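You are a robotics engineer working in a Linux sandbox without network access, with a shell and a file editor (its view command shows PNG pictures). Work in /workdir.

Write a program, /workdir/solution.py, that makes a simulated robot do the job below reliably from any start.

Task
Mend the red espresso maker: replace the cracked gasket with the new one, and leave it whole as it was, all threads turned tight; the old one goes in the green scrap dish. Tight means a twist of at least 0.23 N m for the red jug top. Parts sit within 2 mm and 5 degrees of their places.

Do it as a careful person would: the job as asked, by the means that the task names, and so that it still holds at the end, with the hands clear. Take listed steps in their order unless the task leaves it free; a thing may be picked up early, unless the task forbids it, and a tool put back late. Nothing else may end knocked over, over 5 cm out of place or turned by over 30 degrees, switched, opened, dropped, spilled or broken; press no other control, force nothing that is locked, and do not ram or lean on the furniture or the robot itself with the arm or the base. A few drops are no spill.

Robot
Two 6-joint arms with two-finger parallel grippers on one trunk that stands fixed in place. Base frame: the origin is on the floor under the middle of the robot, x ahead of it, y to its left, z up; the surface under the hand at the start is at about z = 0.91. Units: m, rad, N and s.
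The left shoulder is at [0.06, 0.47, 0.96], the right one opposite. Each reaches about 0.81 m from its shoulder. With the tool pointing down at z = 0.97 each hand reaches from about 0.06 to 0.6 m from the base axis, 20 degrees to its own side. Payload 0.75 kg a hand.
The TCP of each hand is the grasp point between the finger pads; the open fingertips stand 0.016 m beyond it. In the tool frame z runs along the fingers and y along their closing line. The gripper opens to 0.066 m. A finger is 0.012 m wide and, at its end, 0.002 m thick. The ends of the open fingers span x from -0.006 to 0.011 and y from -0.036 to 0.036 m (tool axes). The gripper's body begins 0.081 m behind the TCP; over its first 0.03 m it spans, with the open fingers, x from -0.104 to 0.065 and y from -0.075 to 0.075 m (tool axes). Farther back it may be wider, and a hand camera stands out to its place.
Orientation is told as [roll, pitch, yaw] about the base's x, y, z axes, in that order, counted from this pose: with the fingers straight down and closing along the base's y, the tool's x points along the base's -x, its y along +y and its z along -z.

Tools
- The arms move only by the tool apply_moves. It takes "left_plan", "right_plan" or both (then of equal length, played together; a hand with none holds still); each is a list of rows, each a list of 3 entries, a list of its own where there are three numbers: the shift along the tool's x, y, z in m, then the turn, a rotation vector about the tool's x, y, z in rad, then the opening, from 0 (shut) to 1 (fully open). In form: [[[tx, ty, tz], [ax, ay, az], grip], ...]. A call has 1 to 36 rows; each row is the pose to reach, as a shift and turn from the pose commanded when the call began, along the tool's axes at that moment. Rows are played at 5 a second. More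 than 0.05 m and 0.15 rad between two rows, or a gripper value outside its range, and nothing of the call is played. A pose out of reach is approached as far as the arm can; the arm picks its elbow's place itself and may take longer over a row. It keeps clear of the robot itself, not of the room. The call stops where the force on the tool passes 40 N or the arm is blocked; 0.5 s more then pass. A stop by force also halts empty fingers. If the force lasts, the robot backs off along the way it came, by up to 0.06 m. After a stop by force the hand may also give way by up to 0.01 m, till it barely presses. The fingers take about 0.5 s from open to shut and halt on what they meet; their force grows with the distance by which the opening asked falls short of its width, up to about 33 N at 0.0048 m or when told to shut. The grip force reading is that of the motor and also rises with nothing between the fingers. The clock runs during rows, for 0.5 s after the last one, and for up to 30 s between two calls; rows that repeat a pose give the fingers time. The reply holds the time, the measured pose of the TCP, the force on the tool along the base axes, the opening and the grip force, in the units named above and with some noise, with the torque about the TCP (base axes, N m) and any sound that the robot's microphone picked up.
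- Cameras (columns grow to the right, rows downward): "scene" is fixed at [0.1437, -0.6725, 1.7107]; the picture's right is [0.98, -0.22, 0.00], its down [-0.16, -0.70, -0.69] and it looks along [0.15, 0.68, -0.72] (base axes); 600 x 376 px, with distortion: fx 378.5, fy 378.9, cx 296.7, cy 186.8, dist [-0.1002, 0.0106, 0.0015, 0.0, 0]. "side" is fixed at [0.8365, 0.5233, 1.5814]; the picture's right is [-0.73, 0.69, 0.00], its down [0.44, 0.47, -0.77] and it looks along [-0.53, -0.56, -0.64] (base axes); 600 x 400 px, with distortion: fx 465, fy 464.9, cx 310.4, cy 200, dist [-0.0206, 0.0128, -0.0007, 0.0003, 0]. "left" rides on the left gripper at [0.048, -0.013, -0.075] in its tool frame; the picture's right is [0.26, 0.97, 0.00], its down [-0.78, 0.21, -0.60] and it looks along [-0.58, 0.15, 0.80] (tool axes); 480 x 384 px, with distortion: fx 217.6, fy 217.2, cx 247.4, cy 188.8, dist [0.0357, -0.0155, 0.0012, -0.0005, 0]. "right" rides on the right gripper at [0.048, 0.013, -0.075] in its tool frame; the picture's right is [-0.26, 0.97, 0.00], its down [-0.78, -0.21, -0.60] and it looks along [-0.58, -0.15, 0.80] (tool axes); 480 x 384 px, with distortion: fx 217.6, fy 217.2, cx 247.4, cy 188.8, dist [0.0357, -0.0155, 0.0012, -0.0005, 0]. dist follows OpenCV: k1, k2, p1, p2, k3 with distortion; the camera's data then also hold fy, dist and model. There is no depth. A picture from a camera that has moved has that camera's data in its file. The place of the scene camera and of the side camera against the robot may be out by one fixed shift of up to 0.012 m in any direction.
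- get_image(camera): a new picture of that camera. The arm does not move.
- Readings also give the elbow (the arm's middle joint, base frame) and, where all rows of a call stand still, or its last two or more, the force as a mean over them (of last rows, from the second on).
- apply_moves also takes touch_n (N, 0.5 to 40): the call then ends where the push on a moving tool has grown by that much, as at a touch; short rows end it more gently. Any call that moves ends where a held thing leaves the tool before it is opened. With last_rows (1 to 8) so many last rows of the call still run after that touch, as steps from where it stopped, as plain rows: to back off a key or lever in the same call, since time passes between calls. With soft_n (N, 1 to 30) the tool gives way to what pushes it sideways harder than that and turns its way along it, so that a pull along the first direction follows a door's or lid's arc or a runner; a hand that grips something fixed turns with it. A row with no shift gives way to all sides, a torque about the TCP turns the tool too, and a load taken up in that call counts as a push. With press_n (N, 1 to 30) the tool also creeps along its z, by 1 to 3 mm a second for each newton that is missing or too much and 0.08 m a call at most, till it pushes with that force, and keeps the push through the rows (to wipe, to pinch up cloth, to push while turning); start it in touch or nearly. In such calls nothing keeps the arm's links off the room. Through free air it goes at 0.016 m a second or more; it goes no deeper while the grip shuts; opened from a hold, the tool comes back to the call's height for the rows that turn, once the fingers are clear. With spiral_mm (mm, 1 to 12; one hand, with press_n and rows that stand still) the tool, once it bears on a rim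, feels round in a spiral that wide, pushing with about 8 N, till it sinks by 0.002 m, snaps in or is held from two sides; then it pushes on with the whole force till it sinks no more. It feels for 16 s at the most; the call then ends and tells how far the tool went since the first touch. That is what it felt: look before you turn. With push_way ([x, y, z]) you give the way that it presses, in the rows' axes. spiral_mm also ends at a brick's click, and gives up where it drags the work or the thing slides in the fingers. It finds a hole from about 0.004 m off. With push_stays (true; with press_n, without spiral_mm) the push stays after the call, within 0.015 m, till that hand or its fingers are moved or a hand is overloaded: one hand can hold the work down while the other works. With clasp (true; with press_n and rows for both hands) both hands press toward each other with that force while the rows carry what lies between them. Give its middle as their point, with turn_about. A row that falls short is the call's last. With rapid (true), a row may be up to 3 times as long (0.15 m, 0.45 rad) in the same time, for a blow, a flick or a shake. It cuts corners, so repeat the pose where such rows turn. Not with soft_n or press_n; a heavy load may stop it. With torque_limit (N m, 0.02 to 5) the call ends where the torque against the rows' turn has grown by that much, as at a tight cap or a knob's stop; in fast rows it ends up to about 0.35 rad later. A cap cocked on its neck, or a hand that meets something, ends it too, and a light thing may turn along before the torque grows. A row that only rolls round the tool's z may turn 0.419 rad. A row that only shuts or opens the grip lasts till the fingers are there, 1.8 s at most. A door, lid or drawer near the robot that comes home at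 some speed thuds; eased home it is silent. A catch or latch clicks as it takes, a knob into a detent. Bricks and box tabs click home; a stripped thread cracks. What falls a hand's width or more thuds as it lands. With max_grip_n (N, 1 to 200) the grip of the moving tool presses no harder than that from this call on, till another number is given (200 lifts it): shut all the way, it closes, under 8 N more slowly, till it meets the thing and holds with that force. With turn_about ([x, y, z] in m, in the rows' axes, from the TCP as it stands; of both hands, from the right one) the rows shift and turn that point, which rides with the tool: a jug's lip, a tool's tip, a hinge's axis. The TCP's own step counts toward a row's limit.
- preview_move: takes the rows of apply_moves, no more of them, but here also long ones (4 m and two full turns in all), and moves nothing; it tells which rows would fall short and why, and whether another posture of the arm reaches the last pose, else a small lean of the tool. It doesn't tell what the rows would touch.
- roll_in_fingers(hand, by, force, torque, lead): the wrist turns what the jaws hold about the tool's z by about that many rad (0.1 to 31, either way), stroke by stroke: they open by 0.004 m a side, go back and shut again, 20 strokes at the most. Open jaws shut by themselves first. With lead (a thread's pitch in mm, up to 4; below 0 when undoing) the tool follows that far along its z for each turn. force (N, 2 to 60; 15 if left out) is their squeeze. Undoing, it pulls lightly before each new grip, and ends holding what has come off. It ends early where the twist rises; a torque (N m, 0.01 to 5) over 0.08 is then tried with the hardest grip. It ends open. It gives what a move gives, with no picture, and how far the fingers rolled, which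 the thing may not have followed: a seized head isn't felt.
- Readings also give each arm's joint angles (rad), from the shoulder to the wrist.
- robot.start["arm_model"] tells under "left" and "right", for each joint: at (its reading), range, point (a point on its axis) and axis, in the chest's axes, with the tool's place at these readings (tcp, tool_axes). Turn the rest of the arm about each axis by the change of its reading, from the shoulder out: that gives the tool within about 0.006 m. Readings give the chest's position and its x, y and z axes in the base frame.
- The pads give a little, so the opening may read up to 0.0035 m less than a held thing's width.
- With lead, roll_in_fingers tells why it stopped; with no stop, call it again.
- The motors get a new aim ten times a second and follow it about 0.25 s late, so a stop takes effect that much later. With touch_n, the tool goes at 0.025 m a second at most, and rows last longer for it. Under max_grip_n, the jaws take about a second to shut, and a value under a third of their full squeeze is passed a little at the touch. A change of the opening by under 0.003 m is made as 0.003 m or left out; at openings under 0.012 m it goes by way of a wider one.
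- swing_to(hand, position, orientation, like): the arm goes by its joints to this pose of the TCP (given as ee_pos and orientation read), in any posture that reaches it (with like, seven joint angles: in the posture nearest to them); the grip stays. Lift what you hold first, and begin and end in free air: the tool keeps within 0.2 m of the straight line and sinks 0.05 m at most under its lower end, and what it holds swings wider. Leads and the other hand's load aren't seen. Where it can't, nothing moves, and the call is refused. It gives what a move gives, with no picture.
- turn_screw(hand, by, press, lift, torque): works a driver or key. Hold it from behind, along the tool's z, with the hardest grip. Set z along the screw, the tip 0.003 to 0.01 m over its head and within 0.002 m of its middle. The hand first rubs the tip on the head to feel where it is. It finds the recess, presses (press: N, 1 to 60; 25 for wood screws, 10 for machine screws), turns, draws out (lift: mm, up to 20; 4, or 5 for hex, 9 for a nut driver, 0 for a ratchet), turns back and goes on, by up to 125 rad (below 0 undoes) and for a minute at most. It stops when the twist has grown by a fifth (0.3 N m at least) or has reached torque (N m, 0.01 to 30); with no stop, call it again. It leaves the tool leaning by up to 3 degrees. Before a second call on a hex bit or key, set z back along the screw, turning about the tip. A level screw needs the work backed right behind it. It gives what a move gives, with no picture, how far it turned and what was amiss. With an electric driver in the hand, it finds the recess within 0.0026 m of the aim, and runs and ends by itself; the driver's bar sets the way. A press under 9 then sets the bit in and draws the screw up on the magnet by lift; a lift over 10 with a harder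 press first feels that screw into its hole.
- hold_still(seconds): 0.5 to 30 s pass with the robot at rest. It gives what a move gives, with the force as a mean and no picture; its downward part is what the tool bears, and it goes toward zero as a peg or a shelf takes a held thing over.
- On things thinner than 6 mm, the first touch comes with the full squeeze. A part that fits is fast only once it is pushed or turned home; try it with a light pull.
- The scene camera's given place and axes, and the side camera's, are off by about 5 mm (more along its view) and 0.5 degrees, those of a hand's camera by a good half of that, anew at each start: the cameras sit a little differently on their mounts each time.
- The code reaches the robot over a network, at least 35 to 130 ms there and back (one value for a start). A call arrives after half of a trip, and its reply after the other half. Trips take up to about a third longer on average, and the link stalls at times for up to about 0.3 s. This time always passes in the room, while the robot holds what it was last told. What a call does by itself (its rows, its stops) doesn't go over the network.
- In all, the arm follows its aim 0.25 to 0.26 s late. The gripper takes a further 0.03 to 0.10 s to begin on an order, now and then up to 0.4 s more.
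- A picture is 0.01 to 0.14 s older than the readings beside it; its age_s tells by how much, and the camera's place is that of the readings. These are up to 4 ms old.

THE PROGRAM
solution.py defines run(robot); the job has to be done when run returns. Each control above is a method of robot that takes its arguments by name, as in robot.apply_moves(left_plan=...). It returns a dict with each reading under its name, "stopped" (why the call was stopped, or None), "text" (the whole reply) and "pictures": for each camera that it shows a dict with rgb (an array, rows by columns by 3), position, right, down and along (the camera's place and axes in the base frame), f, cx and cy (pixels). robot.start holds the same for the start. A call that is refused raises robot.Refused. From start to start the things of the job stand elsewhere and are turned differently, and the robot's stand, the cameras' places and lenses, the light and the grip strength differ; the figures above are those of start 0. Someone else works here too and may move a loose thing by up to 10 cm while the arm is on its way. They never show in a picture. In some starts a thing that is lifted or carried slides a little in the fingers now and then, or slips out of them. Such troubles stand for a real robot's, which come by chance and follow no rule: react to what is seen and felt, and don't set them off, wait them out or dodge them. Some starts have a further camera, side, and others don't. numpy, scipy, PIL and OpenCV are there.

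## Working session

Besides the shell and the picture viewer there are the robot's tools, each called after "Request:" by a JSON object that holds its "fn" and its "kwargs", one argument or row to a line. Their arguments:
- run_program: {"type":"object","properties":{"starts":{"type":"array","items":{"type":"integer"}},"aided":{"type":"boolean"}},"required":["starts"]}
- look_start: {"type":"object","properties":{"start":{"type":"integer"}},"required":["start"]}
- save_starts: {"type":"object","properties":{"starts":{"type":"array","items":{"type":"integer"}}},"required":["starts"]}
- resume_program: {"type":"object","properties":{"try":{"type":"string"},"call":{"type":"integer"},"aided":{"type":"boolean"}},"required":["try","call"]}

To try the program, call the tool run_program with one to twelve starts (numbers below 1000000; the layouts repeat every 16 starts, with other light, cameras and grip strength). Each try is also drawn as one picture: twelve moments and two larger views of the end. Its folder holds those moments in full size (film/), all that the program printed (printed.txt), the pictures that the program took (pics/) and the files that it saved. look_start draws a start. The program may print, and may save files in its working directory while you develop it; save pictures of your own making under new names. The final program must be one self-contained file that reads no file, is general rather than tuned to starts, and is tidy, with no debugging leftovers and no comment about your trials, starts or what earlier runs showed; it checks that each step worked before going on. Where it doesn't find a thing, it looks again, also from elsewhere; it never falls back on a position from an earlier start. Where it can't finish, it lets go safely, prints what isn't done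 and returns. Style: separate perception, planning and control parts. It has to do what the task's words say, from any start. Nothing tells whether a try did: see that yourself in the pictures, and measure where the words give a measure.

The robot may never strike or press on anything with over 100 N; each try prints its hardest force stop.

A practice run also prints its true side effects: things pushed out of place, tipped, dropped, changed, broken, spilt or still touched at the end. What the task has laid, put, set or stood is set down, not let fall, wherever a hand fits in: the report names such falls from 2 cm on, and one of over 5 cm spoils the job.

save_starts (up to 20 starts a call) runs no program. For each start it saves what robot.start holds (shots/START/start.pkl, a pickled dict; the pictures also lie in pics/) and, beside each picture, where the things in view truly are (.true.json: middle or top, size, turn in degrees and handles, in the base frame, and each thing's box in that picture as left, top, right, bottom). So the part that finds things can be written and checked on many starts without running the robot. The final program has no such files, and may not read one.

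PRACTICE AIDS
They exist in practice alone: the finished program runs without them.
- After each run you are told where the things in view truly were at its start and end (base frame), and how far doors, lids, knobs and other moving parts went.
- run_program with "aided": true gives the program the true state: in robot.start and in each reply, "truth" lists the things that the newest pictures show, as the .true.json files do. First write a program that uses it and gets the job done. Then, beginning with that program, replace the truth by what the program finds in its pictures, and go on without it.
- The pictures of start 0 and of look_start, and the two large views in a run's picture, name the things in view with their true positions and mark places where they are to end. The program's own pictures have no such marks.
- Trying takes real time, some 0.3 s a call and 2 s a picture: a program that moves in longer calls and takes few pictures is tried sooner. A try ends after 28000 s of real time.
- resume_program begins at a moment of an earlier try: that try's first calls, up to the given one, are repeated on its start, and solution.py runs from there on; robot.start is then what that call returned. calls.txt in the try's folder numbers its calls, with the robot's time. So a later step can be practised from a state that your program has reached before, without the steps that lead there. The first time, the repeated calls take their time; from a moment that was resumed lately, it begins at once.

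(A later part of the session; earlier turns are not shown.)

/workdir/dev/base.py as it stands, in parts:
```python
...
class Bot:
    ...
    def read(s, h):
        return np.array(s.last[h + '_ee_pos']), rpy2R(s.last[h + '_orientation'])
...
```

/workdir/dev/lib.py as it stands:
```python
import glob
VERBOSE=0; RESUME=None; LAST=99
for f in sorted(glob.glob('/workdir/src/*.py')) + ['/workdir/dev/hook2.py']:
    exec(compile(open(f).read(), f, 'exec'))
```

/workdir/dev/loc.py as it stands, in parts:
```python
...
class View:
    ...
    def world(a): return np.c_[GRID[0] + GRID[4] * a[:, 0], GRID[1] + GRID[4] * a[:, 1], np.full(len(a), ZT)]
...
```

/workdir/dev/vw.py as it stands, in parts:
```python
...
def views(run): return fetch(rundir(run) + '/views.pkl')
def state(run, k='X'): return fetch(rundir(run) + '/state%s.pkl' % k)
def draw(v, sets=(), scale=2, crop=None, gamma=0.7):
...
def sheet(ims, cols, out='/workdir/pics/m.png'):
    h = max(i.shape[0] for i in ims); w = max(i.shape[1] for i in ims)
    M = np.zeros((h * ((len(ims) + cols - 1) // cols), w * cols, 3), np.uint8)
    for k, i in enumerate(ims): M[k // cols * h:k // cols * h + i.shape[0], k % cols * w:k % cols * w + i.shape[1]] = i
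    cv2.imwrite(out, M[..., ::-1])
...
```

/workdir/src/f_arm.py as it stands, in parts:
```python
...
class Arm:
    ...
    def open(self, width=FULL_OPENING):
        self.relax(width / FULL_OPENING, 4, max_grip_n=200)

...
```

```bash
cd /workdir; cat src/d_chain.py src/e_plans.py
```

```text
# ----------------------------------------------------------------------------
# Planning: the arms' kinematics
# ----------------------------------------------------------------------------

JOINTS = [0, 1, 3, 4, 5, 6]
STIFFNESS = np.array([125.0, 280.0, 250.0, 95.0, 90.0, 11.0])
FAR_REACH, FULL_REACH = 0.592, 0.603


class Chain:
    """An arm's kinematics, from the model that the robot gives."""

    def __init__(self, start, hand):
        model = start["arm_model"][hand]
        chest = Pose(start["chest position"], squared_up(np.array(start["chest axes"]).T))
        self.zero = np.array(model["at"])[JOINTS]
        self.axes = unit(np.array(model["axis"])[JOINTS]) @ chest.R.T
        self.points = chest.outward(np.array(model["point"])[JOINTS])
        self.tool = chest @ Pose(model["tcp"], squared_up(np.array(model["tool_axes"]).T))
        self.limits = np.array(model["range"])[JOINTS]
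        self.shoulder = self.points[1]
        tool, axes, points = self.links(np.zeros(6))
        self.sense = math.copysign(1, axes[0, 2])
        self.upper_arm, self.forearm = norm(points[2] - points[1]), norm(points[4] - points[2])
        self.elbow_set = math.atan2(points[2, 0] - points[1, 0], points[2, 2] - points[1, 2])
        self.wrist = tool.inward(points[4])

    def links(self, q):
        """The tool's pose, and each joint's axis and a point on it."""
        R, shift, axes, points = np.eye(3), np.zeros(3), [], []
        for axis, point, angle in zip(self.axes, self.points, q - self.zero):
            axes.append(R @ axis)
            points.append(R @ point + shift)
            r = turn(axis * angle)
            shift = shift + R @ (point - r @ point)
            R = R @ r
        return Pose(shift, R) @ self.tool, np.array(axes), np.array(points)

    def pose(self, q):
        return self.links(q)[0]

    def jacobian(self, q):
        pose, axes, points = self.links(q)
        return pose, np.vstack([np.cross(axes, pose.p - points).T, axes.T])

    def solve(self, goal, q):
        """Joint angles near q for a pose, and by how much they miss it."""
        q, weight = np.array(q, float), np.repeat([1.0, 0.2], 3)
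        for _ in range(60):
            pose, jacobian = self.jacobian(q)
            miss, jacobian = pose.step_to(goal) * weight, jacobian * weight[:, None]
            if norm(miss) < 2e-6:
                break
            step = np.linalg.solve(jacobian.T @ jacobian + 2e-5 * np.eye(6), jacobian.T @ miss)
            q = np.clip(q + step * min(1, 0.3 / (np.abs(step).max() + 1e-12)), self.limits[:, 0], self.limits[:, 1])
        return q, norm(miss)

    def stretch(self, goal):
        """How far the wrist is from the shoulder at a pose."""
        return norm(goal.outward(self.wrist) - self.shoulder)

    def posture(self, goal, reach=FAR_REACH):
        """Joint angles for a pose, with the elbow up and well within the joints' ranges; None if there are none."""
        offset = goal.outward(self.wrist) - self.shoulder
        a, b, c = self.upper_arm, self.forearm, norm(offset)
        if not 0.22 < c < reach:
            return None
        swivel, lean = bearing(offset), math.acos(offset[2] / c)
        upper = lean - math.acos((a * a + c * c - b * b) / (2 * a * c)) - self.elbow_set
        fore = lean + math.acos((b * b + c * c - a * a) / (2 * b * c))
        hand = (turn(UP * swivel) @ turn([0, fore, 0])).T @ goal.R
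        flip = math.copysign(1, hand[0, 2])
        q = np.array([swivel, upper, fore - upper, math.atan2(flip * hand[1, 2], flip * hand[0, 2]),
                      flip * math.acos(np.clip(hand[2, 2], -1, 1)), math.atan2(flip * hand[2, 1], -flip * hand[2, 0])])
        q[[0, 3, 5]] *= self.sense
        return q if (q > self.limits[:, 0] + 0.15).all() and (q < self.limits[:, 1] - 0.15).all() else None

    def leaned(self, goal, reach=FAR_REACH):
        """The pose, with the tool leaning outward as far as it must to be reached."""
        axis = np.cross(heading(bearing(goal.p - self.shoulder)), UP)
        for angle in np.arange(0, 1.1, 0.04):
            pose = goal.swung(goal.p, axis * angle)
            if self.stretch(pose) < reach:
                break
        return pose

    def tucked(self, q, share):
        """The arm drawn up and back by a share of the way to its rest."""
        shoulder, elbow = share * (np.array([-0.35, 1.55]) - q[1:3])
        wrist = np.clip(q[4] - (shoulder + elbow) * math.cos(q[3]), -1.7, 2.05)
        return np.array([q[0], q[1] + shoulder, q[2] + elbow, q[3], wrist, q[5]])

    def give(self, q, force):
        """How far the commands must lie beyond the joints for the tool to press down with a force."""
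        return -force * self.jacobian(q)[1][2] / STIFFNESS

    def load(self, q):
        """The lever of the arm's own weight at each joint, roughly, in m."""
        pose, axes, points = self.links(q)
        masses = ((1, (points[1] + points[2]) / 2, 0.25), (2, points[3], 0.3), (4, pose.outward([0, 0, -0.11]), 0.45))
        lever = np.zeros(6)
        for last, centre, share in masses:
            lever[:last + 1] -= share * np.cross(axes[:last + 1], centre - points[:last + 1])[:, 2]
        return lever


JOINT_SCATTER = np.array([0.0010, 0.0013, 0.0022, 0.0016, 0.0022, 0.0014])


def best_joint_step(effect, miss):
    """A joint that is moved at all lands with some scatter, so only those move that are worth it."""
    options = []
    for code in range(1, 64):
        used = np.array([bool(code >> k & 1) for k in range(6)])
        step = np.zeros(6)
        step[used] = np.linalg.solve(effect[:, used].T @ effect[:, used] + np.eye(used.sum()) / 0.05 ** 2,
                                     effect[:, used].T @ miss)
        left = miss - effect @ step
        cost = (left ** 2).sum() + ((effect * JOINT_SCATTER * used) ** 2).sum() + norm(step / 0.05) ** 2
        options.append((max(np.abs(left).max(), 0.7), float(cost), code, step))
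    return min(options)[3]


# ----------------------------------------------------------------------------
# Planning: room for the hands
# ----------------------------------------------------------------------------

# Balls that cover a hand, in tool axes: x, y, z, radius. A finger's y counts from its inner face.
FINGER_BALLS = np.array([[0.0045, 0.002, 0.011, 0.006], [0.003, 0.005, -0.003, 0.011], [0.001, 0.009, -0.024, 0.017],
                         [0.0, 0.013, -0.052, 0.026]])
BODY_BALLS = np.array([[0.0, y, -0.108, 0.031] for y in (-0.05, -0.025, 0.0, 0.025, 0.05)] + [
    [0.053, -0.013, -0.082, 0.013], [0.053, 0.013, -0.082, 0.013], [-0.080, 0.0, -0.128, 0.031],
    [-0.045, 0.0, -0.135, 0.020], [0.0, 0.0, -0.150, 0.042], [0.0, 0.0, -0.200, 0.045]])


def hand_balls(tool, opening=FULL_OPENING):
    fingers = FINGER_BALLS + [0, opening / 2, 0, 0]
    balls = np.vstack([fingers, fingers * [1, -1, 1, 1], BODY_BALLS])
    return np.c_[tool.outward(balls[:, :3]), balls[:, 3]]


def clearance(balls, solids):
    aside = np.linalg.norm(balls[:, None, :2] - solids[:, :2], axis=2) - solids[:, 4]
    beyond = np.maximum(solids[:, 2] - balls[:, 2:3], balls[:, 2:3] - solids[:, 3])
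    return float((np.hypot(aside.clip(0), beyond.clip(0)) - balls[:, 3:]).min(initial=1.0))


def ball_gap(first, second):
    return float((np.linalg.norm(first[:, None, :3] - second[:, :3], axis=2) - first[:, 3:] - second[:, 3]).min())


def solid_gap(first, second):
    aside = np.linalg.norm(first[:, None, :2] - second[:, :2], axis=2) - first[:, 4:] - second[:, 4]
    beyond = np.maximum(second[:, 2] - first[:, 3:4], first[:, 2:3] - second[:, 3])
    return float(np.maximum(aside, beyond).min(initial=1.0))


def plan_route(chain, first, last, opening, solids, other_hand):
    """Joint angles to pass through, so that the hand keeps clear of the things and of the other hand."""
    def room(q):
        balls = hand_balls(chain.pose(q), opening)
        return min(clearance(balls, np.vstack([solids, WORKTOP])), ball_gap(balls, other_hand))

    def margin(route):
        ends, least = (room(first), room(last)), 1.0
        for a, b in zip([first] + route, route):
            for share in np.linspace(0, 1, 2 + int(np.abs(b - a).max() / 0.08)):
                q = a + share * (b - a)
                wanted = min([0.03] + [end + 0.05 * np.abs(q - at).max() - 0.004 for end, at in zip(ends, (first, last))])
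                least = min(least, room(q) - wanted)
        return least

    best = (-1.0, None)
    for up, down in ((0, 0), (0.4, 0), (0, 0.4), (0.4, 0.4), (1, 0), (0, 1), (1, 1)):
        route = [chain.tucked(q, share) for q, share in ((first, up), (last, down)) if share] + [last]
        best = max(best, (margin(route), route), key=lambda option: option[0])
        if best[0] >= 0:
            break
    if best[0] < -0.015:
        raise Trouble("there is no clear way for the hand")
    return best[1]


# ----------------------------------------------------------------------------
# Planning: the grips
# ----------------------------------------------------------------------------

FINGERTIP = np.array([0.0045, 0.0, 0.0166])
TIP_CORNERS = np.array([[0.00937, 0.0, 0.01717], [-0.00052, 0.0, 0.01604]])
LEVEL_PITCH = 0.115
KNOB_IN_HAND = np.array([0.001, 0.0, 0.007])
HOLD_PITCH, HOLD_HEIGHT, HOLD_DEPTH = math.radians(22), 0.0345, 0.0025
WATCH_BACK = 0.12
SPANNER_SLACK = 0.15

# How a thing is handled: the opening to come with, the squeeze, the least and most that the jaws may then read, the
# heights of the first and last look on the way in, that of the last look over its seat, that from which it is let
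# go, the tool's pitches to choose from, and the slack on each of the tool's axes.
Style = namedtuple("Style", "opening force widths hover near seat_near drop pitches slack")
FLAT_PITCHES = [LEVEL_PITCH + lean for lean in (0, 0.15, -0.15, 0.3, -0.3, 0.45)]
RING_STYLE = Style(0.016, 12, (0.0035, 0.0049), 0.03, 0.005, 0.006, 0.0015, FLAT_PITCHES,
                   np.array([0.002, 0.0007, 0.0003, 0.01, 0.02, 0.05]))
STYLES = {"jug": Style(0.033, 200, (0.013, 0.017), 0.028, 0.004, 0.016, 0.0, [0, -0.15, -0.3, -0.45, -0.6],
                       np.array([0.001, 0.001, 0.0012, 0.008, 0.008, 0.05])),
          "plate": Style(FULL_OPENING, 10, (0.053, 0.0575), 0.025, 0.007, 0.005, 0.0005, FLAT_PITCHES,
                         np.array([0.002, 0.0007, 0.0005, 0.007, 0.02, 0.05])),
          "old gasket": RING_STYLE,
          "new gasket": RING_STYLE}
SEAT_SLACK = np.array([0.0005, 0.0005, 0.0006, 0.005, 0.005, 0.05])


def grip_on(name, hand, pitch, depth):
    """The tool's pose in a thing's frame: on the jug's knob, across the plate, or on a gasket's wall with the
    gasket on the side that the hand's camera faces. The fingertips reach a depth below a flat thing's frame."""
    axes = tool_axes(0, pitch, 0)
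    if name == "jug":
        return Pose(UP * KNOB_HEIGHT - axes @ KNOB_IN_HAND, axes)
    corners = TIP_CORNERS @ axes.T
    dipped = np.maximum(corners[:, 2].min() + 0.0025 - corners[:, 2], 0)
    tip = np.r_[dipped @ corners[:, :2] / dipped.sum(), corners[:, 2].min()]
    aside = 0.0 if name == "plate" else 0.0255 if hand == "right" else -0.0255
    return Pose(np.array([0, aside, -depth]) - tip, axes)


def holder_pose(boiler, way, back=0.0):
    """Nearly level fingers round the boiler's waist, pointing along a bearing; or drawn back from there."""
    axes = tool_axes(0, HOLD_PITCH - math.pi / 2, way)
    rise = 0.5 * max(0.0, back - 0.06)
    return Pose(boiler.p + UP * (HOLD_HEIGHT + rise) + heading(way) * (HOLD_DEPTH - back) - axes @ FINGERTIP, axes)


def spanner_pose(jug, sense, angle=0.0, slack=0.0, up=0.0):
    """The open hand as a spanner: one finger behind the handle, one against the lid's rim. Sense 1 loosens."""
    grip = Pose([0.0265, sense * 0.0142, 0.1315 + up], tool_axes(0, 0, sense * (math.radians(219.2) - slack)))
    return jug.spun(sense * angle) @ grip


def above(chain, place, height, roll=0.0):
    """The fingertips at a height over a place, pointing down, with the wrist rolled from its middle."""
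    axes = tool_axes(0, 0, bearing(place - chain.shoulder) + roll)
    return Pose(np.r_[place[:2], COUNTER + height] - axes @ FINGERTIP, axes)


def lookouts(hand):
    """Poses from which a hand surveys the counter; the last one is its rest."""
    side = 1 if hand == "left" else -1
    return [Pose([x, side * y, COUNTER + 0.225], tool_axes(0, 0, -side * yaw))
            for x, y, yaw in ((0.25, 0.28, 0.1), (0.27, 0.14, 0.6), (0.25, 0.45, 0.15))]


def valve_lookouts(chain, boiler):
    """Poses with the camera on the valve's side of the boiler, then on its other sides."""
    for side in boiler.yaw + math.pi / 2 + np.radians([0, -90, 90, 180]):
        poses = (chain.leaned(Pose(boiler.p + heading(side) * 0.035 + UP * 0.195, tool_axes(0, 0, side + math.pi + roll)))
                 for roll in (0, 0.4, -0.4))
        yield from [pose for pose in poses if chain.posture(pose) is not None][:1]


# ----------------------------------------------------------------------------
# Planning: who does what, and where
# ----------------------------------------------------------------------------

# The tool's pose is place @ grip, from the thing's present place to the target.
Carry = namedtuple("Carry", "hand name grip target")
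# The worker turns the jug from above while the helper, pointing along the way, holds the boiler.
Setup = namedtuple("Setup", "worker helper boiler way")

SPOTS = np.array([[x, y, COUNTER] for x in np.arange(0.29, 0.58, 0.015) for y in np.arange(-0.36, 0.54, 0.015)])
HEADROOM = 0.012
CRANK_SPAN = 0.8
HANDLE_FROM_WAY = np.radians([-38, -26])


class Planner:
    def __init__(self, world, chains):
        self.world, self.chains = world, chains

    def _distance(self, hand, points):
        return np.linalg.norm(np.atleast_2d(points)[:, :2] - self.chains[hand].shoulder[:2], axis=1)

    def nearest_hand(self, place):
        return min(HANDS, key=lambda hand: self._distance(hand, place)[0])

    def _shape(self, name):
        return sum((SOLIDS[part] for part in self.world.load(name)), [])

    def _gaps(self, radius, *without):
        """For each spot, the room that a thing of this radius has there."""
        solids = self.world.solids(*without)
        aside = np.linalg.norm(SPOTS[:, None, :2] - solids[:, :2], axis=2) - solids[:, 4]
        return np.minimum(aside.min(1), self.world.room(SPOTS) + 0.005) - radius

    def spots(self, name, cost):
        """Free places on the counter for a thing, the best first. cost is one number for each of SPOTS."""
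        load = self.world.load(name)
        gaps = self._gaps(SOLIDS[name][0][3], *load)
        cost = cost + 3 * np.maximum(0.05 - gaps, 0)
        if "jug" not in load:
            cost = cost + 2 * np.maximum(0.135 - np.linalg.norm((SPOTS - self.world.places["jug"].p)[:, :2], axis=1), 0)
        return [lying(load[-1], SPOTS[k]) for k in np.argsort(cost) if gaps[k] > 0.02 and cost[k] < 10]

    def parking(self, name, hand):
        """Spots near the boiler for a part that is to go back, off the middle where the hands pass things on."""
        reach = self._distance(hand, SPOTS)
        cost = np.linalg.norm(SPOTS - self.world.places["boiler"].p, axis=1) + 0.1 * (np.abs(SPOTS[:, 1]) < 0.09)
        return self.spots(name, cost + 2 * np.maximum(reach - 0.44, 0) + 10 * ((reach > 0.51) | (reach < 0.24)))[:25]

    def _stances(self, hand, name, place, grip, spins):
        """Of the grip's turns about the thing's axis, those at which the hand can work: cost, turn, the wrist's roll."""
        chain, style, world = self.chains[hand], STYLES[name], self.world
        body = placed(self._shape(name)[:1], place)
        under = [part for part, pose in world.places.items() if solid_gap(body, placed(SOLIDS[part], pose)) < 0.004]
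        solids, found = world.solids(*world.load(name), *under), []
        for spin in spins:
            tool = place.spun(spin) @ grip
            q = chain.posture(tool)
            if q is not None and chain.posture(tool.shifted(UP * style.hover)) is not None:
                room = clearance(hand_balls(tool, style.opening), solids)
                if room > 0.005:
                    cost = 0.05 * abs(q[5]) + 20 * max(0, 0.025 - room) + 5 * max(0, chain.stretch(tool) - 0.55)
                    found.append((cost, spin, q[5]))
        return found

    def carry(self, hand, name, target, depth, keep_turn=False, place=None, grip=None, pitches=6):
        """A way for one hand to bring a thing to a target, or None. With grip, the thing is in the hand already."""
        place = place or self.world.places[name]
        if self._distance(hand, [place.p, target.p]).max() > 0.72:
            return None
        spins = np.radians(np.arange(0, 360, 15))
        for base in [grip] if grip else [grip_on(name, hand, pitch, depth) for pitch in STYLES[name].pitches[:pitches]]:
            starts = [(0, 0, 0)] if grip else self._stances(hand, name, place, base, spins)
            ends = starts and self._stances(hand, name, target, base, [s[1] for s in starts] if keep_turn else spins)
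            pairs = sorted((a[0] + b[0] + 0.1 * abs(a[2] - b[2]), a[1], b[1]) for a in starts for b in ends
                           if a[1] == b[1] or not keep_turn)
            for _, first, last in pairs[:12]:
                carry = Carry(hand, name, Pose([0, 0, 0]).spun(first) @ base, target.spun(last - first))
                if self.path(carry, place) is not None:
                    return carry
        return None

    def relay(self, name, target, depth, pitches):
        """A carry to a spot from where the other hand can go on to the target, or None."""
        place = self.world.places[name]
        giver = self.nearest_hand(place.p)
        taker = HANDS[giver == "left"]
        far = np.maximum(self._distance(giver, SPOTS), self._distance(taker, SPOTS))
        for spot in self.spots(name, 2 * far + 10 * (far > 0.66))[:25]:
            if self.carry(taker, name, target, depth, place=spot, pitches=pitches):
                carry = self.carry(giver, name, spot, depth, pitches=pitches)
                if carry:
                    return carry
        return None

    def leg(self, name, targets, depth, keep_turn):
        """The next carry that brings a thing toward one of the targets, and whether it is the last."""
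        for pitches in (4, 6):
            for target in targets:
                for hand in sorted(HANDS, key=lambda hand: self._distance(hand, target.p)[0]):
                    carry = self.carry(hand, name, target, depth, keep_turn, pitches=pitches)
                    if carry:
                        return carry, True
            carry = self.relay(name, targets[0], depth, pitches) if targets else None
            if carry:
                return carry, False
        raise Trouble(f"no hand can bring the {name} to its place")

    def vantages(self, name):
        """Hands and their poses from which to search for a thing, the most promising first."""
        last = self.world.places[name].p
        for place in [last] + [last + 0.1 * heading(angle) for angle in np.radians(np.arange(0, 360, 60))]:
            hand = self.nearest_hand(place)
            pose = self.chains[hand].leaned(above(self.chains[hand], place, 0.185))
            if self.chains[hand].posture(pose) is not None:
                yield hand, pose

    def path(self, carry, place):
        """The thing's poses from just above a place to just above the target, as low as it may go; or None."""
        chain, world, name = self.chains[carry.hand], self.world, carry.name
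        shape, solids = self._shape(name), np.vstack([world.solids(*world.load(name)), WORKTOP])
        if solid_gap(placed(shape, carry.target)[3:5], solids) < 0.01:
            return None
        rolls = [wrapped((end @ carry.grip).yaw + math.pi - bearing(end.p - chain.shoulder)) for end in (place, carry.target)]
        spin = rolls[1] - rolls[0] + bearing(carry.target.p - chain.shoulder) - bearing(place.p - chain.shoulder)
        shift = (carry.target.p - place.p) * [1, 1, 0]
        shares = np.linspace(0, 1, 2 + int(max(norm(shift) / 0.018, abs(spin) / 0.15)))
        options = []
        for bow in (0, 0.06, -0.06, 0.12, -0.12)[:5 if norm(shift) > 0.1 else 1]:
            points = place.p + np.outer(shares, shift) + np.outer(np.sin(math.pi * shares) ** 0.7 * bow, unit(np.cross(UP, shift)))
            poses = [upright(x, y, 0, place.yaw + share * spin) for (x, y, _), share in zip(points, shares)]
            heights = np.array([self._clear_height(pose, shape, carry, solids) for pose in poses])
            heights = np.max([heights, np.r_[heights[1:], 0], np.r_[place.height, heights[:-1]]], 0)
            poses = [pose.shifted(UP * height) for pose, height in zip(poses, heights)]
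            overhangs = bow and points[1:-1, 0].min() < world.front + 0.05
            if not overhangs and all(chain.posture(pose @ carry.grip, FULL_REACH - 0.003) is not None for pose in poses):
                options.append((heights.max() + 0.1 * abs(bow), poses))
        return min(options, key=lambda option: option[0])[1] if options else None

    def _clear_height(self, pose, shape, carry, solids):
        """The height to which a thing must be raised from a pose, so that it and the hand pass over what is there."""
        balls, body = hand_balls(pose @ carry.grip, STYLES[carry.name].opening), placed(shape, pose)
        parts = np.vstack([body[:, [0, 1, 2, 4]], balls - np.outer(balls[:, 3], [0, 0, 1, 0])])
        over = np.linalg.norm(parts[:, None, :2] - solids[:, :2], axis=2) < parts[:, 3:] + solids[:, 4] + 0.012
        height = ((solids[:, 3] - parts[:, 2:3])[over]).max() + HEADROOM
        unknown = self.world.room(pose.p)[0] < shape[0][3]
        return max(height, COUNTER + 0.04 - body[:, 2].min()) if unknown else height

    def setup(self, home):
        """Where the pot is to stand for both hands to work at it, as near to its present place as may be."""
        boiler, load = self.world.places["boiler"], ("jug", "boiler")
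        spots = np.vstack([boiler.p, SPOTS])
        gaps = np.r_[0.04, self._gaps(0.039, *load)]
        ways, options = np.radians(np.arange(-120, 121, 6)), []
        for worker, helper in (HANDS, HANDS[::-1]):
            near, far = self._distance(worker, spots), self._distance(helper, spots)
            base = (6 * np.linalg.norm(spots - boiler.p, axis=1) + 3 * np.linalg.norm(spots - home.p, axis=1)
                    + 10 * np.maximum(near - 0.46, 0) + 10 * np.maximum(far - 0.74, 0) + 20 * np.maximum(0.04 - gaps, 0))
            for k in np.flatnonzero((gaps > 0.02) & (0.27 < near) & (near < 0.5) & (far < 0.81)):
                for way in ways[np.abs(wrapped(ways - bearing(spots[k] - self.chains[helper].shoulder))) < 1.0]:
                    as_it_is = k == 0 and HANDLE_FROM_WAY[0] <= wrapped(boiler.yaw - way) <= HANDLE_FROM_WAY[1]
                    yaw = boiler.yaw if as_it_is else way + HANDLE_FROM_WAY.mean()
                    cost = base[k] + 0.5 * (not as_it_is) + 0.2 * abs(wrapped(yaw - boiler.yaw))
                    options.append((cost, worker, helper, k, yaw, way))
        solids, best = self.world.solids(*load), (math.inf, None)
        for cost, worker, helper, k, yaw, way in sorted(options):
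            if cost >= best[0]:
                break
            setup = Setup(worker, helper, upright(*spots[k, :2], 0, yaw), way)
            best = min(best, (cost + self._strain(setup, solids), setup), key=lambda option: option[0])
        if best[1] is None:
            raise Trouble("there is no place where both hands can work at the pot")
        return best[1]

    def _strain(self, setup, solids):
        """How awkward a setup is for the hands; infinite if they can't work there."""
        worker, helper, boiler = self.chains[setup.worker], self.chains[setup.helper], setup.boiler
        strain = 0.0
        for back in (0.0, 0.03, 0.06, WATCH_BACK):
            tool = holder_pose(boiler, setup.way, back)
            q, balls = helper.posture(tool), hand_balls(tool)
            low = balls[(balls[:, 2] - balls[:, 3] < COUNTER + 0.045) & (balls[:, 0] > self.world.front + 0.04)]
            room = min(clearance(balls, solids), (self.world.room(low) - low[:, 3] + 0.01).min(initial=1.0))
            if q is None or abs(q[4]) < 0.22 or room < 0.008:
                return math.inf
            strain = max(strain, 30 * max(0, 0.025 - room) + 2 * max(0, 0.35 - abs(q[4])))
        for sense, angles in ((1, (0, CRANK_SPAN + 0.1)), (-1, (-CRANK_SPAN, 0.15))):
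            poses = [spanner_pose(boiler, sense, angles[0], SPANNER_SLACK, 0.025), spanner_pose(boiler, sense, angles[0]),
                     spanner_pose(boiler, sense, angles[1]), spanner_pose(boiler, sense, angles[1], SPANNER_SLACK, 0.025)]
            postures = [worker.posture(pose) for pose in poses]
            if any(q is None for q in postures) or np.ptp([q[5] for q in postures]) > 2:
                return math.inf
        if worker.posture(above(worker, boiler.p, 0.172)) is None:
            return math.inf
        return strain if any(self.carry(hand, "jug", self.world.jug_on(boiler), 0, True) for hand in HANDS) else math.inf
```

```bash
cd /workdir; cat src/b_counter.py; cat dev/vw.py; cat dev/lg.py
```

```text
# ----------------------------------------------------------------------------
# Perception: pictures, and where they were taken from
# ----------------------------------------------------------------------------

MAP_ORIGIN = np.array([0.22, -0.50])
MAP_SHAPE = (1140, 660)
MAP_STEP = 0.001
MAP_X, MAP_Y = np.meshgrid((MAP_ORIGIN[0] + MAP_STEP * np.arange(MAP_SHAPE[1])).astype(np.float32),
                           (MAP_ORIGIN[1] + MAP_STEP * np.arange(MAP_SHAPE[0])).astype(np.float32))


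class View:
    """A picture with its lens and the best known pose of its camera."""

    def __init__(self, camera, picture):
        self.camera = camera
        self.rgb = np.asarray(picture["rgb"])[..., :3]
        self.height, self.width = self.rgb.shape[:2]
        self.focal = (float(picture["f"]), float(picture.get("fy", picture["f"])))
        self.centre = (float(picture["cx"]), float(picture["cy"]))
        self.distortion = [float(k) for k in picture.get("dist", [0] * 5)]
        self.told = Pose(picture["position"],
                         squared_up(np.array([picture["right"], picture["down"], picture["along"]]).T))
        self.pose = self.told
        self.located = False
        self.smooth = cv2.GaussianBlur(self.rgb.astype(np.float32), (0, 0), 0.6)
        self.light = self.smooth.mean(2)
        self.level, self.tint = self._counter_colour()
        self.colour = self.smooth / (self.level * np.exp(self.tint))

    def _counter_colour(self):
        """Brightness and colour cast, taken from the bare counter."""
        spots = np.stack([MAP_X[200:1050:4, 80:430:4], MAP_Y[200:1050:4, 80:430:4]], -1).reshape(-1, 2)
        spots = np.c_[spots, np.full(len(spots), COUNTER)]
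        pixels = self.project(spots)[self.shows(spots)].astype(int)
        rgb = self.smooth[pixels[:, 1], pixels[:, 0]] if len(pixels) > 50 else self.smooth[::4, ::4].reshape(-1, 3)
        light = rgb.mean(1) + 1
        cast = np.log((rgb + 1) / light[:, None])
        bare = (light > 0.6 * np.percentile(light, 85)) & (np.abs(cast).max(1) < 0.3)
        if bare.sum() < 20:
            bare[:] = True
        return float(np.median(light[bare])), np.median(cast[bare], 0).astype(np.float32)

    def pixels(self, local):
        depth = np.maximum(local[..., 2], 1e-4)
        x = np.clip(local[..., 0] / depth, -1.7, 1.7)
        y = np.clip(local[..., 1] / depth, -1.7, 1.7)
        k1, k2, p1, p2, k3 = self.distortion
        r2 = x * x + y * y
        gain = 1 + r2 * (k1 + r2 * (k2 + r2 * k3))
        u = x * gain + 2 * p1 * x * y + p2 * (r2 + 2 * x * x)
        v = y * gain + p1 * (r2 + 2 * y * y) + 2 * p2 * x * y
        return np.stack([u * self.focal[0] + self.centre[0], v * self.focal[1] + self.centre[1]], -1)

    def project(self, points):
        return self.pixels(self.pose.inward(points))

    def inside(self, pixels, margin=2):
        return ((pixels[..., 0] > margin) & (pixels[..., 0] < self.width - 1 - margin)
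                & (pixels[..., 1] > margin) & (pixels[..., 1] < self.height - 1 - margin))

    def shows(self, points):
        local = self.pose.inward(points)
        return (np.hypot(local[..., 0], local[..., 1]) < 1.6 * local[..., 2]) & self.inside(self.pixels(local))

    def rays(self, pixels):
        pixels = np.asarray(pixels, float)
        lens = np.array([[self.focal[0], 0, self.centre[0]], [0, self.focal[1], self.centre[1]], [0, 0, 1]])
        flat = cv2.undistortPoints(pixels.reshape(-1, 1, 2), lens, np.array(self.distortion)).reshape(pixels.shape)
        return np.concatenate([flat, np.ones(flat.shape[:-1] + (1,))], -1) @ self.pose.R.T

    def at_height(self, pixels, height):
        rays = self.rays(pixels)
        return self.pose.p + rays * ((COUNTER + height - self.pose.p[2]) / rays[..., 2:])

    def sample(self, image, points):
        pixels = self.project(points)
        return map_coordinates(image, [pixels[..., 1], pixels[..., 0]], order=1, mode="nearest")

    def bare_counter(self):
        """Mask of what has the counter's colour, its small speckles included."""
        colour = cv2.GaussianBlur(self.colour, (0, 0), 0.8) + 0.06
        light = colour.mean(2)
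        tinted = np.abs(np.log(colour / light[..., None])).max(2) > 0.17
        dark = light < 0.5
        large = cv2.morphologyEx((tinted | dark).astype(np.uint8), cv2.MORPH_OPEN, disc(5))
        bright = cv2.morphologyEx((tinted & ~dark).astype(np.uint8), cv2.MORPH_OPEN, disc(1))
        return ((cv2.dilate(large, disc(3)) | cv2.dilate(bright, disc(2))) == 0).astype(np.uint8)

    def speckles(self, blur=1.0):
        """The counter's pattern as seen from straight above: pattern, where it is valid, size of a pixel there."""
        p, R = self.pose.p.astype(np.float32), self.pose.R.astype(np.float32)
        x, y, drop = MAP_X - p[0], MAP_Y - p[1], np.float32(max(p[2] - COUNTER, 0.005))
        local = np.stack([x * R[0, k] + y * R[1, k] - drop * R[2, k] for k in range(3)], -1)
        pixels = self.pixels(local)
        u, v = np.ascontiguousarray(pixels[..., 0]), np.ascontiguousarray(pixels[..., 1])
        depth = np.maximum(local[..., 2], 1e-3)
        size = np.sqrt(depth ** 3 / drop) / self.focal[0] * ((x * x + y * y) / drop ** 2 + 1) ** 0.125
        valid = (self.inside(pixels) & (np.hypot(local[..., 0], local[..., 1]) < 1.6 * local[..., 2]) & (size < 0.006)
                 & (cv2.remap(self.bare_counter(), u, v, cv2.INTER_NEAREST) > 0)).astype(np.float32)
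        grey = cv2.remap(np.log(self.light + 0.1 * self.level), u, v, cv2.INTER_CUBIC)
        ground = cv2.GaussianBlur(grey * valid, (0, 0), 6) / (cv2.GaussianBlur(valid, (0, 0), 6) + 1e-3)
        return cv2.GaussianBlur((grey - ground) * valid, (0, 0), blur) * valid, valid, size


def blobs(mask, least):
    """The connected parts of a mask with so many pixels or more, the largest first."""
    count, labels, stats, _ = cv2.connectedComponentsWithStats(mask.astype(np.uint8))
    order = sorted(range(1, count), key=lambda k: -stats[k, cv2.CC_STAT_AREA])
    return [labels == k for k in order if stats[k, cv2.CC_STAT_AREA] >= least]


def match_speckles(known, seen, reach, half=16, stride=16, least=0.55):
    """Finds patches of one top view in another; gives their places on the counter in both."""
    side = 2 * half + 1
    usable = ((cv2.blur(seen[1], (side, side)) > 0.85) & (cv2.blur(known[1], (side, side)) > 0.6)
              & (cv2.blur(seen[0] ** 2, (side, side)) > 0.015 ** 2))
    padded, pairs = np.pad(known[0], reach), []
    for y, x in np.argwhere(usable[half:-half:stride, half:-half:stride]) * stride + half:
        score = cv2.matchTemplate(padded[y - half:y + half + 2 * reach + 1, x - half:x + half + 2 * reach + 1],
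                                  seen[0][y - half:y + half + 1, x - half:x + half + 1], cv2.TM_CCOEFF_NORMED)
        _, best, _, (i, j) = cv2.minMaxLoc(score)
        if best > least and 0 < i < 2 * reach and 0 < j < 2 * reach:
            dx = 0.5 * (score[j, i + 1] - score[j, i - 1]) / (2 * best - score[j, i + 1] - score[j, i - 1] + 1e-9)
            dy = 0.5 * (score[j + 1, i] - score[j - 1, i]) / (2 * best - score[j + 1, i] - score[j - 1, i] + 1e-9)
            pairs.append((x + i - reach + dx, y + j - reach + dy, x, y))
    pairs = np.array(pairs).reshape(-1, 4)
    return MAP_ORIGIN + MAP_STEP * pairs[:, :2], MAP_ORIGIN + MAP_STEP * pairs[:, 2:]


def consistent(first, second, tolerance):
    """Keeps the matches that fit one plane."""
    if len(first) >= 10:
        found, keep = cv2.findHomography(second * 1000, first * 1000, cv2.RANSAC, tolerance * 1000, maxIters=3000)
        if found is not None and keep.sum() >= 10:
            return first[keep.ravel() > 0], second[keep.ravel() > 0]
    return first[:0], second[:0]


def on_counter(places):
    return np.c_[places, np.full(len(places), COUNTER)]


def counter_hits(pose, local_rays):
    rays = local_rays @ pose.R.T
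    return pose.p[:2] + rays[:, :2] * ((COUNTER - pose.p[2]) / rays[:, 2:])


class CounterMap:
    """A picture of the counter's speckles, made in this run, against which each camera is located."""

    # Stages of a search: reach and half the patch's side in map steps, tolerance in m, blur.
    WIDEST = ((110, 26, 0.005, 2.0), (20, 20, 0.003, 1.4), (4, 16, 0.0012, 1.0))
    WIDE = ((45, 22, 0.004, 1.5), (10, 18, 0.002, 1.2), (4, 16, 0.0012, 1.0))
    NARROW = ((12, 16, 0.002, 1.0), (4, 14, 0.001, 0.8))

    def __init__(self):
        self.views = []
        self._clear()

    def _clear(self):
        self.total = np.zeros(MAP_SHAPE, np.float32)
        self.weight = np.zeros(MAP_SHAPE, np.float32)

    def _paint(self, view):
        pattern, valid, size = view.speckles(0.7)
        weight = cv2.erode(valid, disc(2)) / (np.maximum(size, 0.0009) * 1000) ** 4
        self.total += pattern * weight
        self.weight += weight
        self.picture = (self.total / (self.weight + 1e-9), (self.weight > 0).astype(np.float32))

    def _repaint(self):
        self._clear()
        for view in self.views:
            self._paint(view)

    def add(self, view):
        view.located = True
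        self.views.append(view)
        self._paint(view)

    def locate(self, view, wide=False):
        """Corrects the view's pose; tells whether that worked."""
        guess = view.pose
        for stages in ([self.WIDEST, self.WIDE] if wide else [self.NARROW, self.WIDE]):
            for reach, half, tolerance, blur in stages:
                known, seen = match_speckles(self.picture, view.speckles(blur), reach, half, half - 2)
                tried = len(known)
                known, seen = consistent(known, seen, tolerance)
                if not len(known):
                    break
                rays = view.pose.inward(on_counter(seen))
                fit = least_squares(
                    lambda step: np.r_[(counter_hits(guess.nudged(step), rays) - known).ravel() / (0.4 * tolerance),
                                       step / np.repeat([0.015, 0.06], 3)],
                    guess.step_to(view.pose), loss="soft_l1", x_scale=np.repeat([0.01, 0.03], 3))
                view.pose = guess.nudged(fit.x)
            if len(known) >= max(25, 0.45 * tried) and norm(view.pose.p - guess.p) < (0.08 if wide else 0.03):
                view.located = True
                return True
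            view.pose = guess
        return False

    def adjust(self):
        """Adjusts the poses of all the map's views together, which also levels the map."""
        views = self.views
        tops = [view.speckles() for view in views]
        links = []
        for i in range(len(views)):
            for j in range(i):
                first, second = consistent(*match_speckles(tops[i], tops[j], 5, 16, 24, 0.6), 0.0012)
                if len(first):
                    column, row = ((second - MAP_ORIGIN) / MAP_STEP).round().astype(int).T
                    spread = 0.0001 + 0.15 * np.hypot(tops[i][2][row, column], tops[j][2][row, column])
                    links.append((i, j, views[i].pose.inward(on_counter(first)),
                                  views[j].pose.inward(on_counter(second)), spread[:, None]))
        trust = np.array([np.repeat([0.012, 0.06] if view.camera in HANDS else [0.008, 0.01], 3) for view in views])

        def misfit(steps):
            steps = steps.reshape(-1, 6)
            poses = [view.told.nudged(step) for view, step in zip(views, steps)]
            parts = [(steps / trust).ravel()]
            for i, j, first, second, spread in links:
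                size = ((poses[i].p[2] + poses[j].p[2] - 2 * COUNTER)
                        / (views[i].pose.p[2] + views[j].pose.p[2] - 2 * COUNTER))
                parts.append(((counter_hits(poses[i], first) - counter_hits(poses[j], second)) / spread / size).ravel())
            return np.concatenate(parts)

        fit = least_squares(misfit, np.concatenate([view.told.step_to(view.pose) for view in views]),
                            loss="soft_l1", x_scale=np.tile(np.repeat([0.01, 0.03], 3), len(views)), max_nfev=12)
        for view, step in zip(views, fit.x.reshape(-1, 6)):
            view.pose = view.told.nudged(step)
        self._repaint()

    def rescale(self, centre, factor):
        for view in self.views:
            view.pose = Pose(centre + factor * (view.pose.p - centre), view.pose.R)
        self._repaint()

    def bare(self):
        """Mask of the map where nothing stands: views from different places show the same speckles there, or it is a
        small patch amid those which some view shows speckled."""
        tops, best = [view.speckles(1.5)[:2] for view in self.views], np.zeros(MAP_SHAPE, np.float32)
        for i, (first, first_valid) in enumerate(tops):
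            for second, second_valid in tops[:i]:
                both = first_valid * second_valid
                share, product, one, two = (cv2.blur(image * both, (21, 21))
                                            for image in (both, first * second, first ** 2, second ** 2))
                likeness = product / np.sqrt((one.clip(0) + 1e-5) * (two.clip(0) + 1e-5))
                best = np.maximum(best, likeness * both * (share > 0.6))
        bare = cv2.morphologyEx((best > 0.75).astype(np.uint8), cv2.MORPH_OPEN, disc(4))
        bare = cv2.morphologyEx(bare, cv2.MORPH_CLOSE, disc(10))
        speckled = np.any([valid * cv2.blur(pattern ** 2, (21, 21)) > 0.012 ** 2 for pattern, valid in tops], 0)
        for patch in blobs(bare == 0, 1):
            if patch.sum() * MAP_STEP ** 2 < 0.015 and speckled[patch].mean() > 0.85:
                bare[patch] = 1
        return bare


def strongest_fall(image, pixels, normals, reach, gap=1.0):
    """Along each normal, the place where the image falls most: offset, size of the fall, values before and after."""
    offsets = np.arange(-reach - gap, reach + gap + 0.01, 0.25)
    line = pixels[:, None] + offsets[None, :, None] * normals[:, None]
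    values = map_coordinates(image, [line[..., 1], line[..., 0]], order=1, mode="nearest")
    span = int(round(8 * gap))
    fall = values[:, :-span] - values[:, span:]
    offsets = offsets[span // 2:-span // 2]
    best = (fall * (1 - 0.4 * (offsets / reach) ** 2)).argmax(1)
    rows = np.arange(len(pixels))
    peak = fall[rows, best]
    weight = np.maximum(fall - 0.6 * peak[:, None], 0) * (np.abs(offsets - offsets[best][:, None]) < 1.6)
    found = (weight * offsets).sum(1) / (weight.sum(1) + 1e-9)
    return found, peak, values[rows, best], values[rows, best + span]


# Straight edges of a finger in tool axes, y counted outward from its tip's inner face: from, to, samples.
FINGER_EDGES = (((0.00937, 0.00045, 0.01717), (0.01621, 0.01637, -0.018), np.linspace(0.08, 1, 16)),
                ((-0.00052, 0.0, 0.01604), (0.00937, 0.00045, 0.01717), np.linspace(0.2, 0.8, 5)),
                ((-0.02361, 0.00634, -0.048), (-0.00052, 0.0, 0.01604), np.linspace(0, 0.93, 16)))


def fit_mount(nominal, views):
    """The hand camera's true pose in tool axes, from the fingers' outlines in its own pictures."""
    def outline(view):
        points, ways, sides = [], [], []
        for side in (-1, 1):
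            for first, last, shares in FINGER_EDGES:
                first, last = ((np.array(end) + [0, view.opening / 2, 0]) * [1, side, 1] for end in (first, last))
                points += [first + share * (last - first) for share in shares]
                ways += [unit(last - first)] * len(shares)
                sides += [side] * len(shares)
        return np.array(points), np.array(ways), np.array(sides)[:, None]

    step = np.zeros(6)
    for reach in (25, 25, 12, 6, 4, 3):
        mount, marks = nominal.nudged(step), []
        for view in views:
            points, ways, sides = outline(view)
            pixels = view.pixels(mount.inward(points))
            along = unit(view.pixels(mount.inward(points + 1e-4 * ways)) - pixels)
            normals = np.c_[along[:, 1], -along[:, 0]] * sides
            light = view.colour.max(2)
            offset = strongest_fall(-np.log(light + 0.15), pixels, normals, reach)[0]
            pixels = pixels + offset[:, None] * normals
            offset, _, inner, outer = strongest_fall(-light, pixels, normals, 1.5)
            good = view.inside(pixels, 3) & (outer < 1.5 * inner - 0.08)
            marks.append((view, points[good], (pixels + offset[:, None] * normals)[good], normals[good]))

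        def misfit(step):
            mount = nominal.nudged(step)
            parts = [((view.pixels(mount.inward(points)) - pixels) * normals).sum(1) / 0.5
                     for view, points, pixels, normals in marks]
            return np.concatenate(parts + [step / np.repeat([0.003, 0.004], 3)])

        fit = least_squares(misfit, step, loss="cauchy", f_scale=max(1.5, reach / 4), x_scale=0.003)
        step = fit.x
    good = int((np.abs(fit.fun[:-6]) < 1.5).sum())
    return nominal.nudged(step) if good >= 30 * len(views) else None


exec(open('/workdir/dev/lib.py').read())
def rundir(run): return sorted(glob.glob('/workdir/runs/%s*' % run))[-1]
def views(run): return fetch(rundir(run) + '/views.pkl')
def state(run, k='X'): return fetch(rundir(run) + '/state%s.pkl' % k)
def draw(v, sets=(), scale=2, crop=None, gamma=0.7):
    im = (255 * (v.rgb / 255.) ** gamma).astype(np.uint8)
    im = cv2.resize(im, None, fx=scale, fy=scale, interpolation=cv2.INTER_CUBIC)
    for pts, col in sets:
        for u in v.project(np.asarray(pts).reshape(-1, 3)):
            if abs(u).max() < 5000: cv2.circle(im, tuple(((u + 0.5) * scale - 0.5).round().astype(int).tolist()), 1, col, -1)
    if crop is not None:
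        c = ((v.project(crop[0]) + 0.5) * scale).astype(int); h = crop[1]
        im = cv2.copyMakeBorder(im, 2 * h, 2 * h, 2 * h, 2 * h, cv2.BORDER_CONSTANT)[c[1] + h:c[1] + 3 * h, c[0] + h:c[0] + 3 * h].copy()
    cv2.putText(im, '%s %s' % (getattr(v, 'n', ''), v.camera), (4, 14), 0, 0.5, (255, 255, 0), 1)
    return im
def sheet(ims, cols, out='/workdir/pics/m.png'):
    h = max(i.shape[0] for i in ims); w = max(i.shape[1] for i in ims)
    M = np.zeros((h * ((len(ims) + cols - 1) // cols), w * cols, 3), np.uint8)
    for k, i in enumerate(ims): M[k // cols * h:k // cols * h + i.shape[0], k % cols * w:k % cols * w + i.shape[1]] = i
    cv2.imwrite(out, M[..., ::-1])
if __name__ == '__main__' and len(sys.argv) > 2 and sys.argv[0].endswith('vw.py'):
    lo, hi = int(sys.argv[2]), int(sys.argv[3]); vs = [v for v in views(sys.argv[1]) if lo <= v.n <= hi]
    sheet([draw(v, scale=float(sys.argv[4]) if len(sys.argv) > 4 else 1) for v in vs], min(len(vs), int(sys.argv[5]) if len(sys.argv) > 5 else 4))
import pickle,sys,glob
log=pickle.load(open(sorted(glob.glob('/workdir/runs/%s*'%sys.argv[1]))[-1]+'/log.pkl','rb'))
for n,name,k,r in log:
    if int(sys.argv[2])<=n<=int(sys.argv[3]):
        h=sys.argv[4] if len(sys.argv)>4 else 'left'
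        if h=='text': print(n,name,k,r['text'])
        else: print(n,name[:5],{a:b for a,b in k.items() if a in('max_grip_n','camera','hand','touch_n')},r.get('clock'),r.get(h+'_ee_pos'),'F',r.get(h+'_force'),'T',r.get(h+'_torque'),'o',r.get(h+'_opening'),r.get(h+'_grasp_force'),'q',r.get(h+'_joint angles'))
```

```bash
cd /workdir; python3 - <<'E'
exec(open('dev/vw.py').read().split("if __name__")[0])
vs = views('033')
print([v.n for v in vs])
ims=[]
for v in vs[:9]:
    b = state('033').world.places['boiler'] if False else None
    ims.append(draw(v, scale=2)[150:650, 200:860])
sheet(ims,3)
E
cat runs/032_start0/printed.txt | tail -60
```

```text
[141, 145, 157, 170, 174, 178, 186, 193, 199, 209, 222, 235, 240, 248, 253, 265, 278, 282, 286, 299, 310, 316, 319, 328, 332, 343, 350, 363]
115 == STEP 2 lay the filter plate aside pics 21 343s clock 168.3000
115 carry plate left True (365.0 375.0 h3.1 t0.0 y60)
119    recheck plate True (374.9 128.2 h64.8 t0.1 y18) T [0.373, 0.121, 0.974] y-142.0 t0 [0.971, 0.977]
122    settle True 2 [0.8 0.5 0.2] mm [ 0.2 -0.  -0.2] deg
123    recheck plate True (374.9 128.2 h64.8 t0.1 y18) T [0.373, 0.121, 0.974] y-142.0 t0 [0.971, 0.977]
126    settle True 3 [-0.1  0.3  0. ] mm [ 0.  -0.2  0. ] deg
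127    shut 0.0554
129    held plate (365.9 374.6 h34.1 t1.6 y60) guess (367.0 375.9 h35.5 t0.2 y60) T [0.363, 0.367, 0.943] y-93.0 t2 [0.939, 0.947]
131    settle True 1 [-0.1 -0.4  0.5] mm [ 0.2 -0.1  0. ] deg
132    held plate (364.9 375.4 h11.4 t0.2 y60) guess (364.9 375.3 h11.4 t0.2 y60) T [0.362, 0.367, 0.921] y-93.0 t0 [0.918, 0.924]
133    settle True 1 [ 1.5 -0.5  0.2] mm [ 0.3 -1.4  0.7] deg
136    recheck plate True (365.6 375.9 h3.5 t0.3 y60) T [0.363, 0.368, 0.913] y-93.0 t0 [0.91, 0.915]
136 == STEP 3 put the cracked gasket in the dish pics 26 398s clock 197.6000
136 carry old gasket left True (486.0 305.0 h7.5 t0.0 y45)
141    recheck old gasket True (375.5 127.7 h62.1 t1.2 y18) T [0.373, 0.121, 0.971] y-142.0 t0 [0.969, 0.973]
149    settle True 7 [ 0.8 -0.1  0.9] mm [ 0.  -1.5  0. ] deg
150    recheck old gasket True (375.4 127.8 h62.4 t1.2 y18) T [0.373, 0.121, 0.971] y-142.0 t0 [0.969, 0.973]
153    settle True 3 [ 0.2 -0.1  0. ] mm [ 0.1 -0.5  0.1] deg
154    shut 0.0056
156 misgrip 0.0056
156 carry old gasket left True (486.0 305.0 h7.5 t0.0 y45)
158    recheck old gasket True (376.0 124.8 h63.4 t3.5 y18) T [0.375, 0.118, 0.971] y-147.0 t0 [0.969, 0.973]
162    settle True 3 [-0.1  0.3  0.1] mm [0.3 0.4 0.2] deg
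163    recheck old gasket True (376.4 125.0 h62.3 t1.7 y18) T [0.375, 0.118, 0.971] y-147.0 t0 [0.969, 0.973]
167    settle True 4 [ 0.7 -0.   0. ] mm [-0.1 -0.6 -0. ] deg
168    shut 0.0053
170 misgrip 0.0053
170 carry old gasket left True (486.0 305.0 h7.5 t0.0 y45)
172    recheck old gasket True (377.0 121.9 h63.0 t3.6 y18) T [0.376, 0.115, 0.971] y-154.0 t0 [0.969, 0.973]
175    settle True 2 [0.7 0.3 0. ] mm [0.3 0.1 0.3] deg
176    recheck old gasket True (377.2 122.2 h62.1 t2.0 y18) T [0.376, 0.115, 0.971] y-154.0 t0 [0.969, 0.973]
179    settle True 3 [-0.   0.6  0.2] mm [ 0.  -0.4 -0.1] deg
180    shut 0.0036
181 STOPPED stopped in row 11 (left hand): the held thing left the tool; the commanded pose is now the measured one
184 missing old gasket
186    discover old gasket True (526.8 244.7 h13.9 t27.2 y-0) T [0.522, 0.238, 0.924] y81.0 t154 [0.905, 0.943]
186 carry old gasket left True (486.0 305.0 h7.5 t0.0 y0)
188    recheck old gasket True (526.3 244.0 h11.9 t25.6 y-0) T [0.522, 0.238, 0.924] y81.0 t154 [0.905, 0.943]
190    settle True 1 [-0.1  0.3 -0.9] mm [-0.   0.2 -0.1] deg
191    recheck old gasket True (526.8 245.0 h16.8 t28.0 y-0) T [0.522, 0.238, 0.924] y81.0 t154 [0.905, 0.943]
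201    settle True 10 [ 0.3 -0.5 -0. ] mm [-0.2 -0.8 -0.1] deg
202    shut 0.0000
204 misgrip 0.0000
204 carry old gasket left True (486.0 305.0 h7.5 t0.0 y15)
208    recheck old gasket True (522.0 244.7 h12.4 t26.4 y-0) T [0.518, 0.239, 0.924] y75.0 t154 [0.905, 0.943]
212    settle True 3 [-0.4  0.1  0.4] mm [ 0.1 -0.1  0.1] deg
213    recheck old gasket True (522.4 245.2 h15.2 t26.7 y-0) T [0.518, 0.239, 0.924] y75.0 t154 [0.905, 0.943]
221    settle True 8 [ 0.7 -0.3 -0.3] mm [0.3 0.  0.1] deg
222    shut 0.0036
224    held old gasket (482.8 302.0 h29.4 t27.5 y15) guess (485.7 302.4 h33.7 t0.4 y15) T [0.482, 0.295, 0.944] y90.0 t148 [0.924, 0.965]
224 == TROUBLE the left arm does not reach
  File "solution.py", line 1777, in deliver
    self._guard(arm, name, arm.move(near @ self.held.grip))
                           ~~~~~~~~^^^^^^^^^^^^^^^^^^^^^^^
  File "solution.py", line 1612, in move
    return self.follow(between(self.pose, goal, stride, twist))
           ~~~~~~~~~~~^^^^^^^^^^^^^^^^^^^^^^^^^^^^^^^^^^^^^^^^^
  File "solution.py", line 1606, in follow
    raise Trouble(f"the {self.hand} arm does not reach")
```

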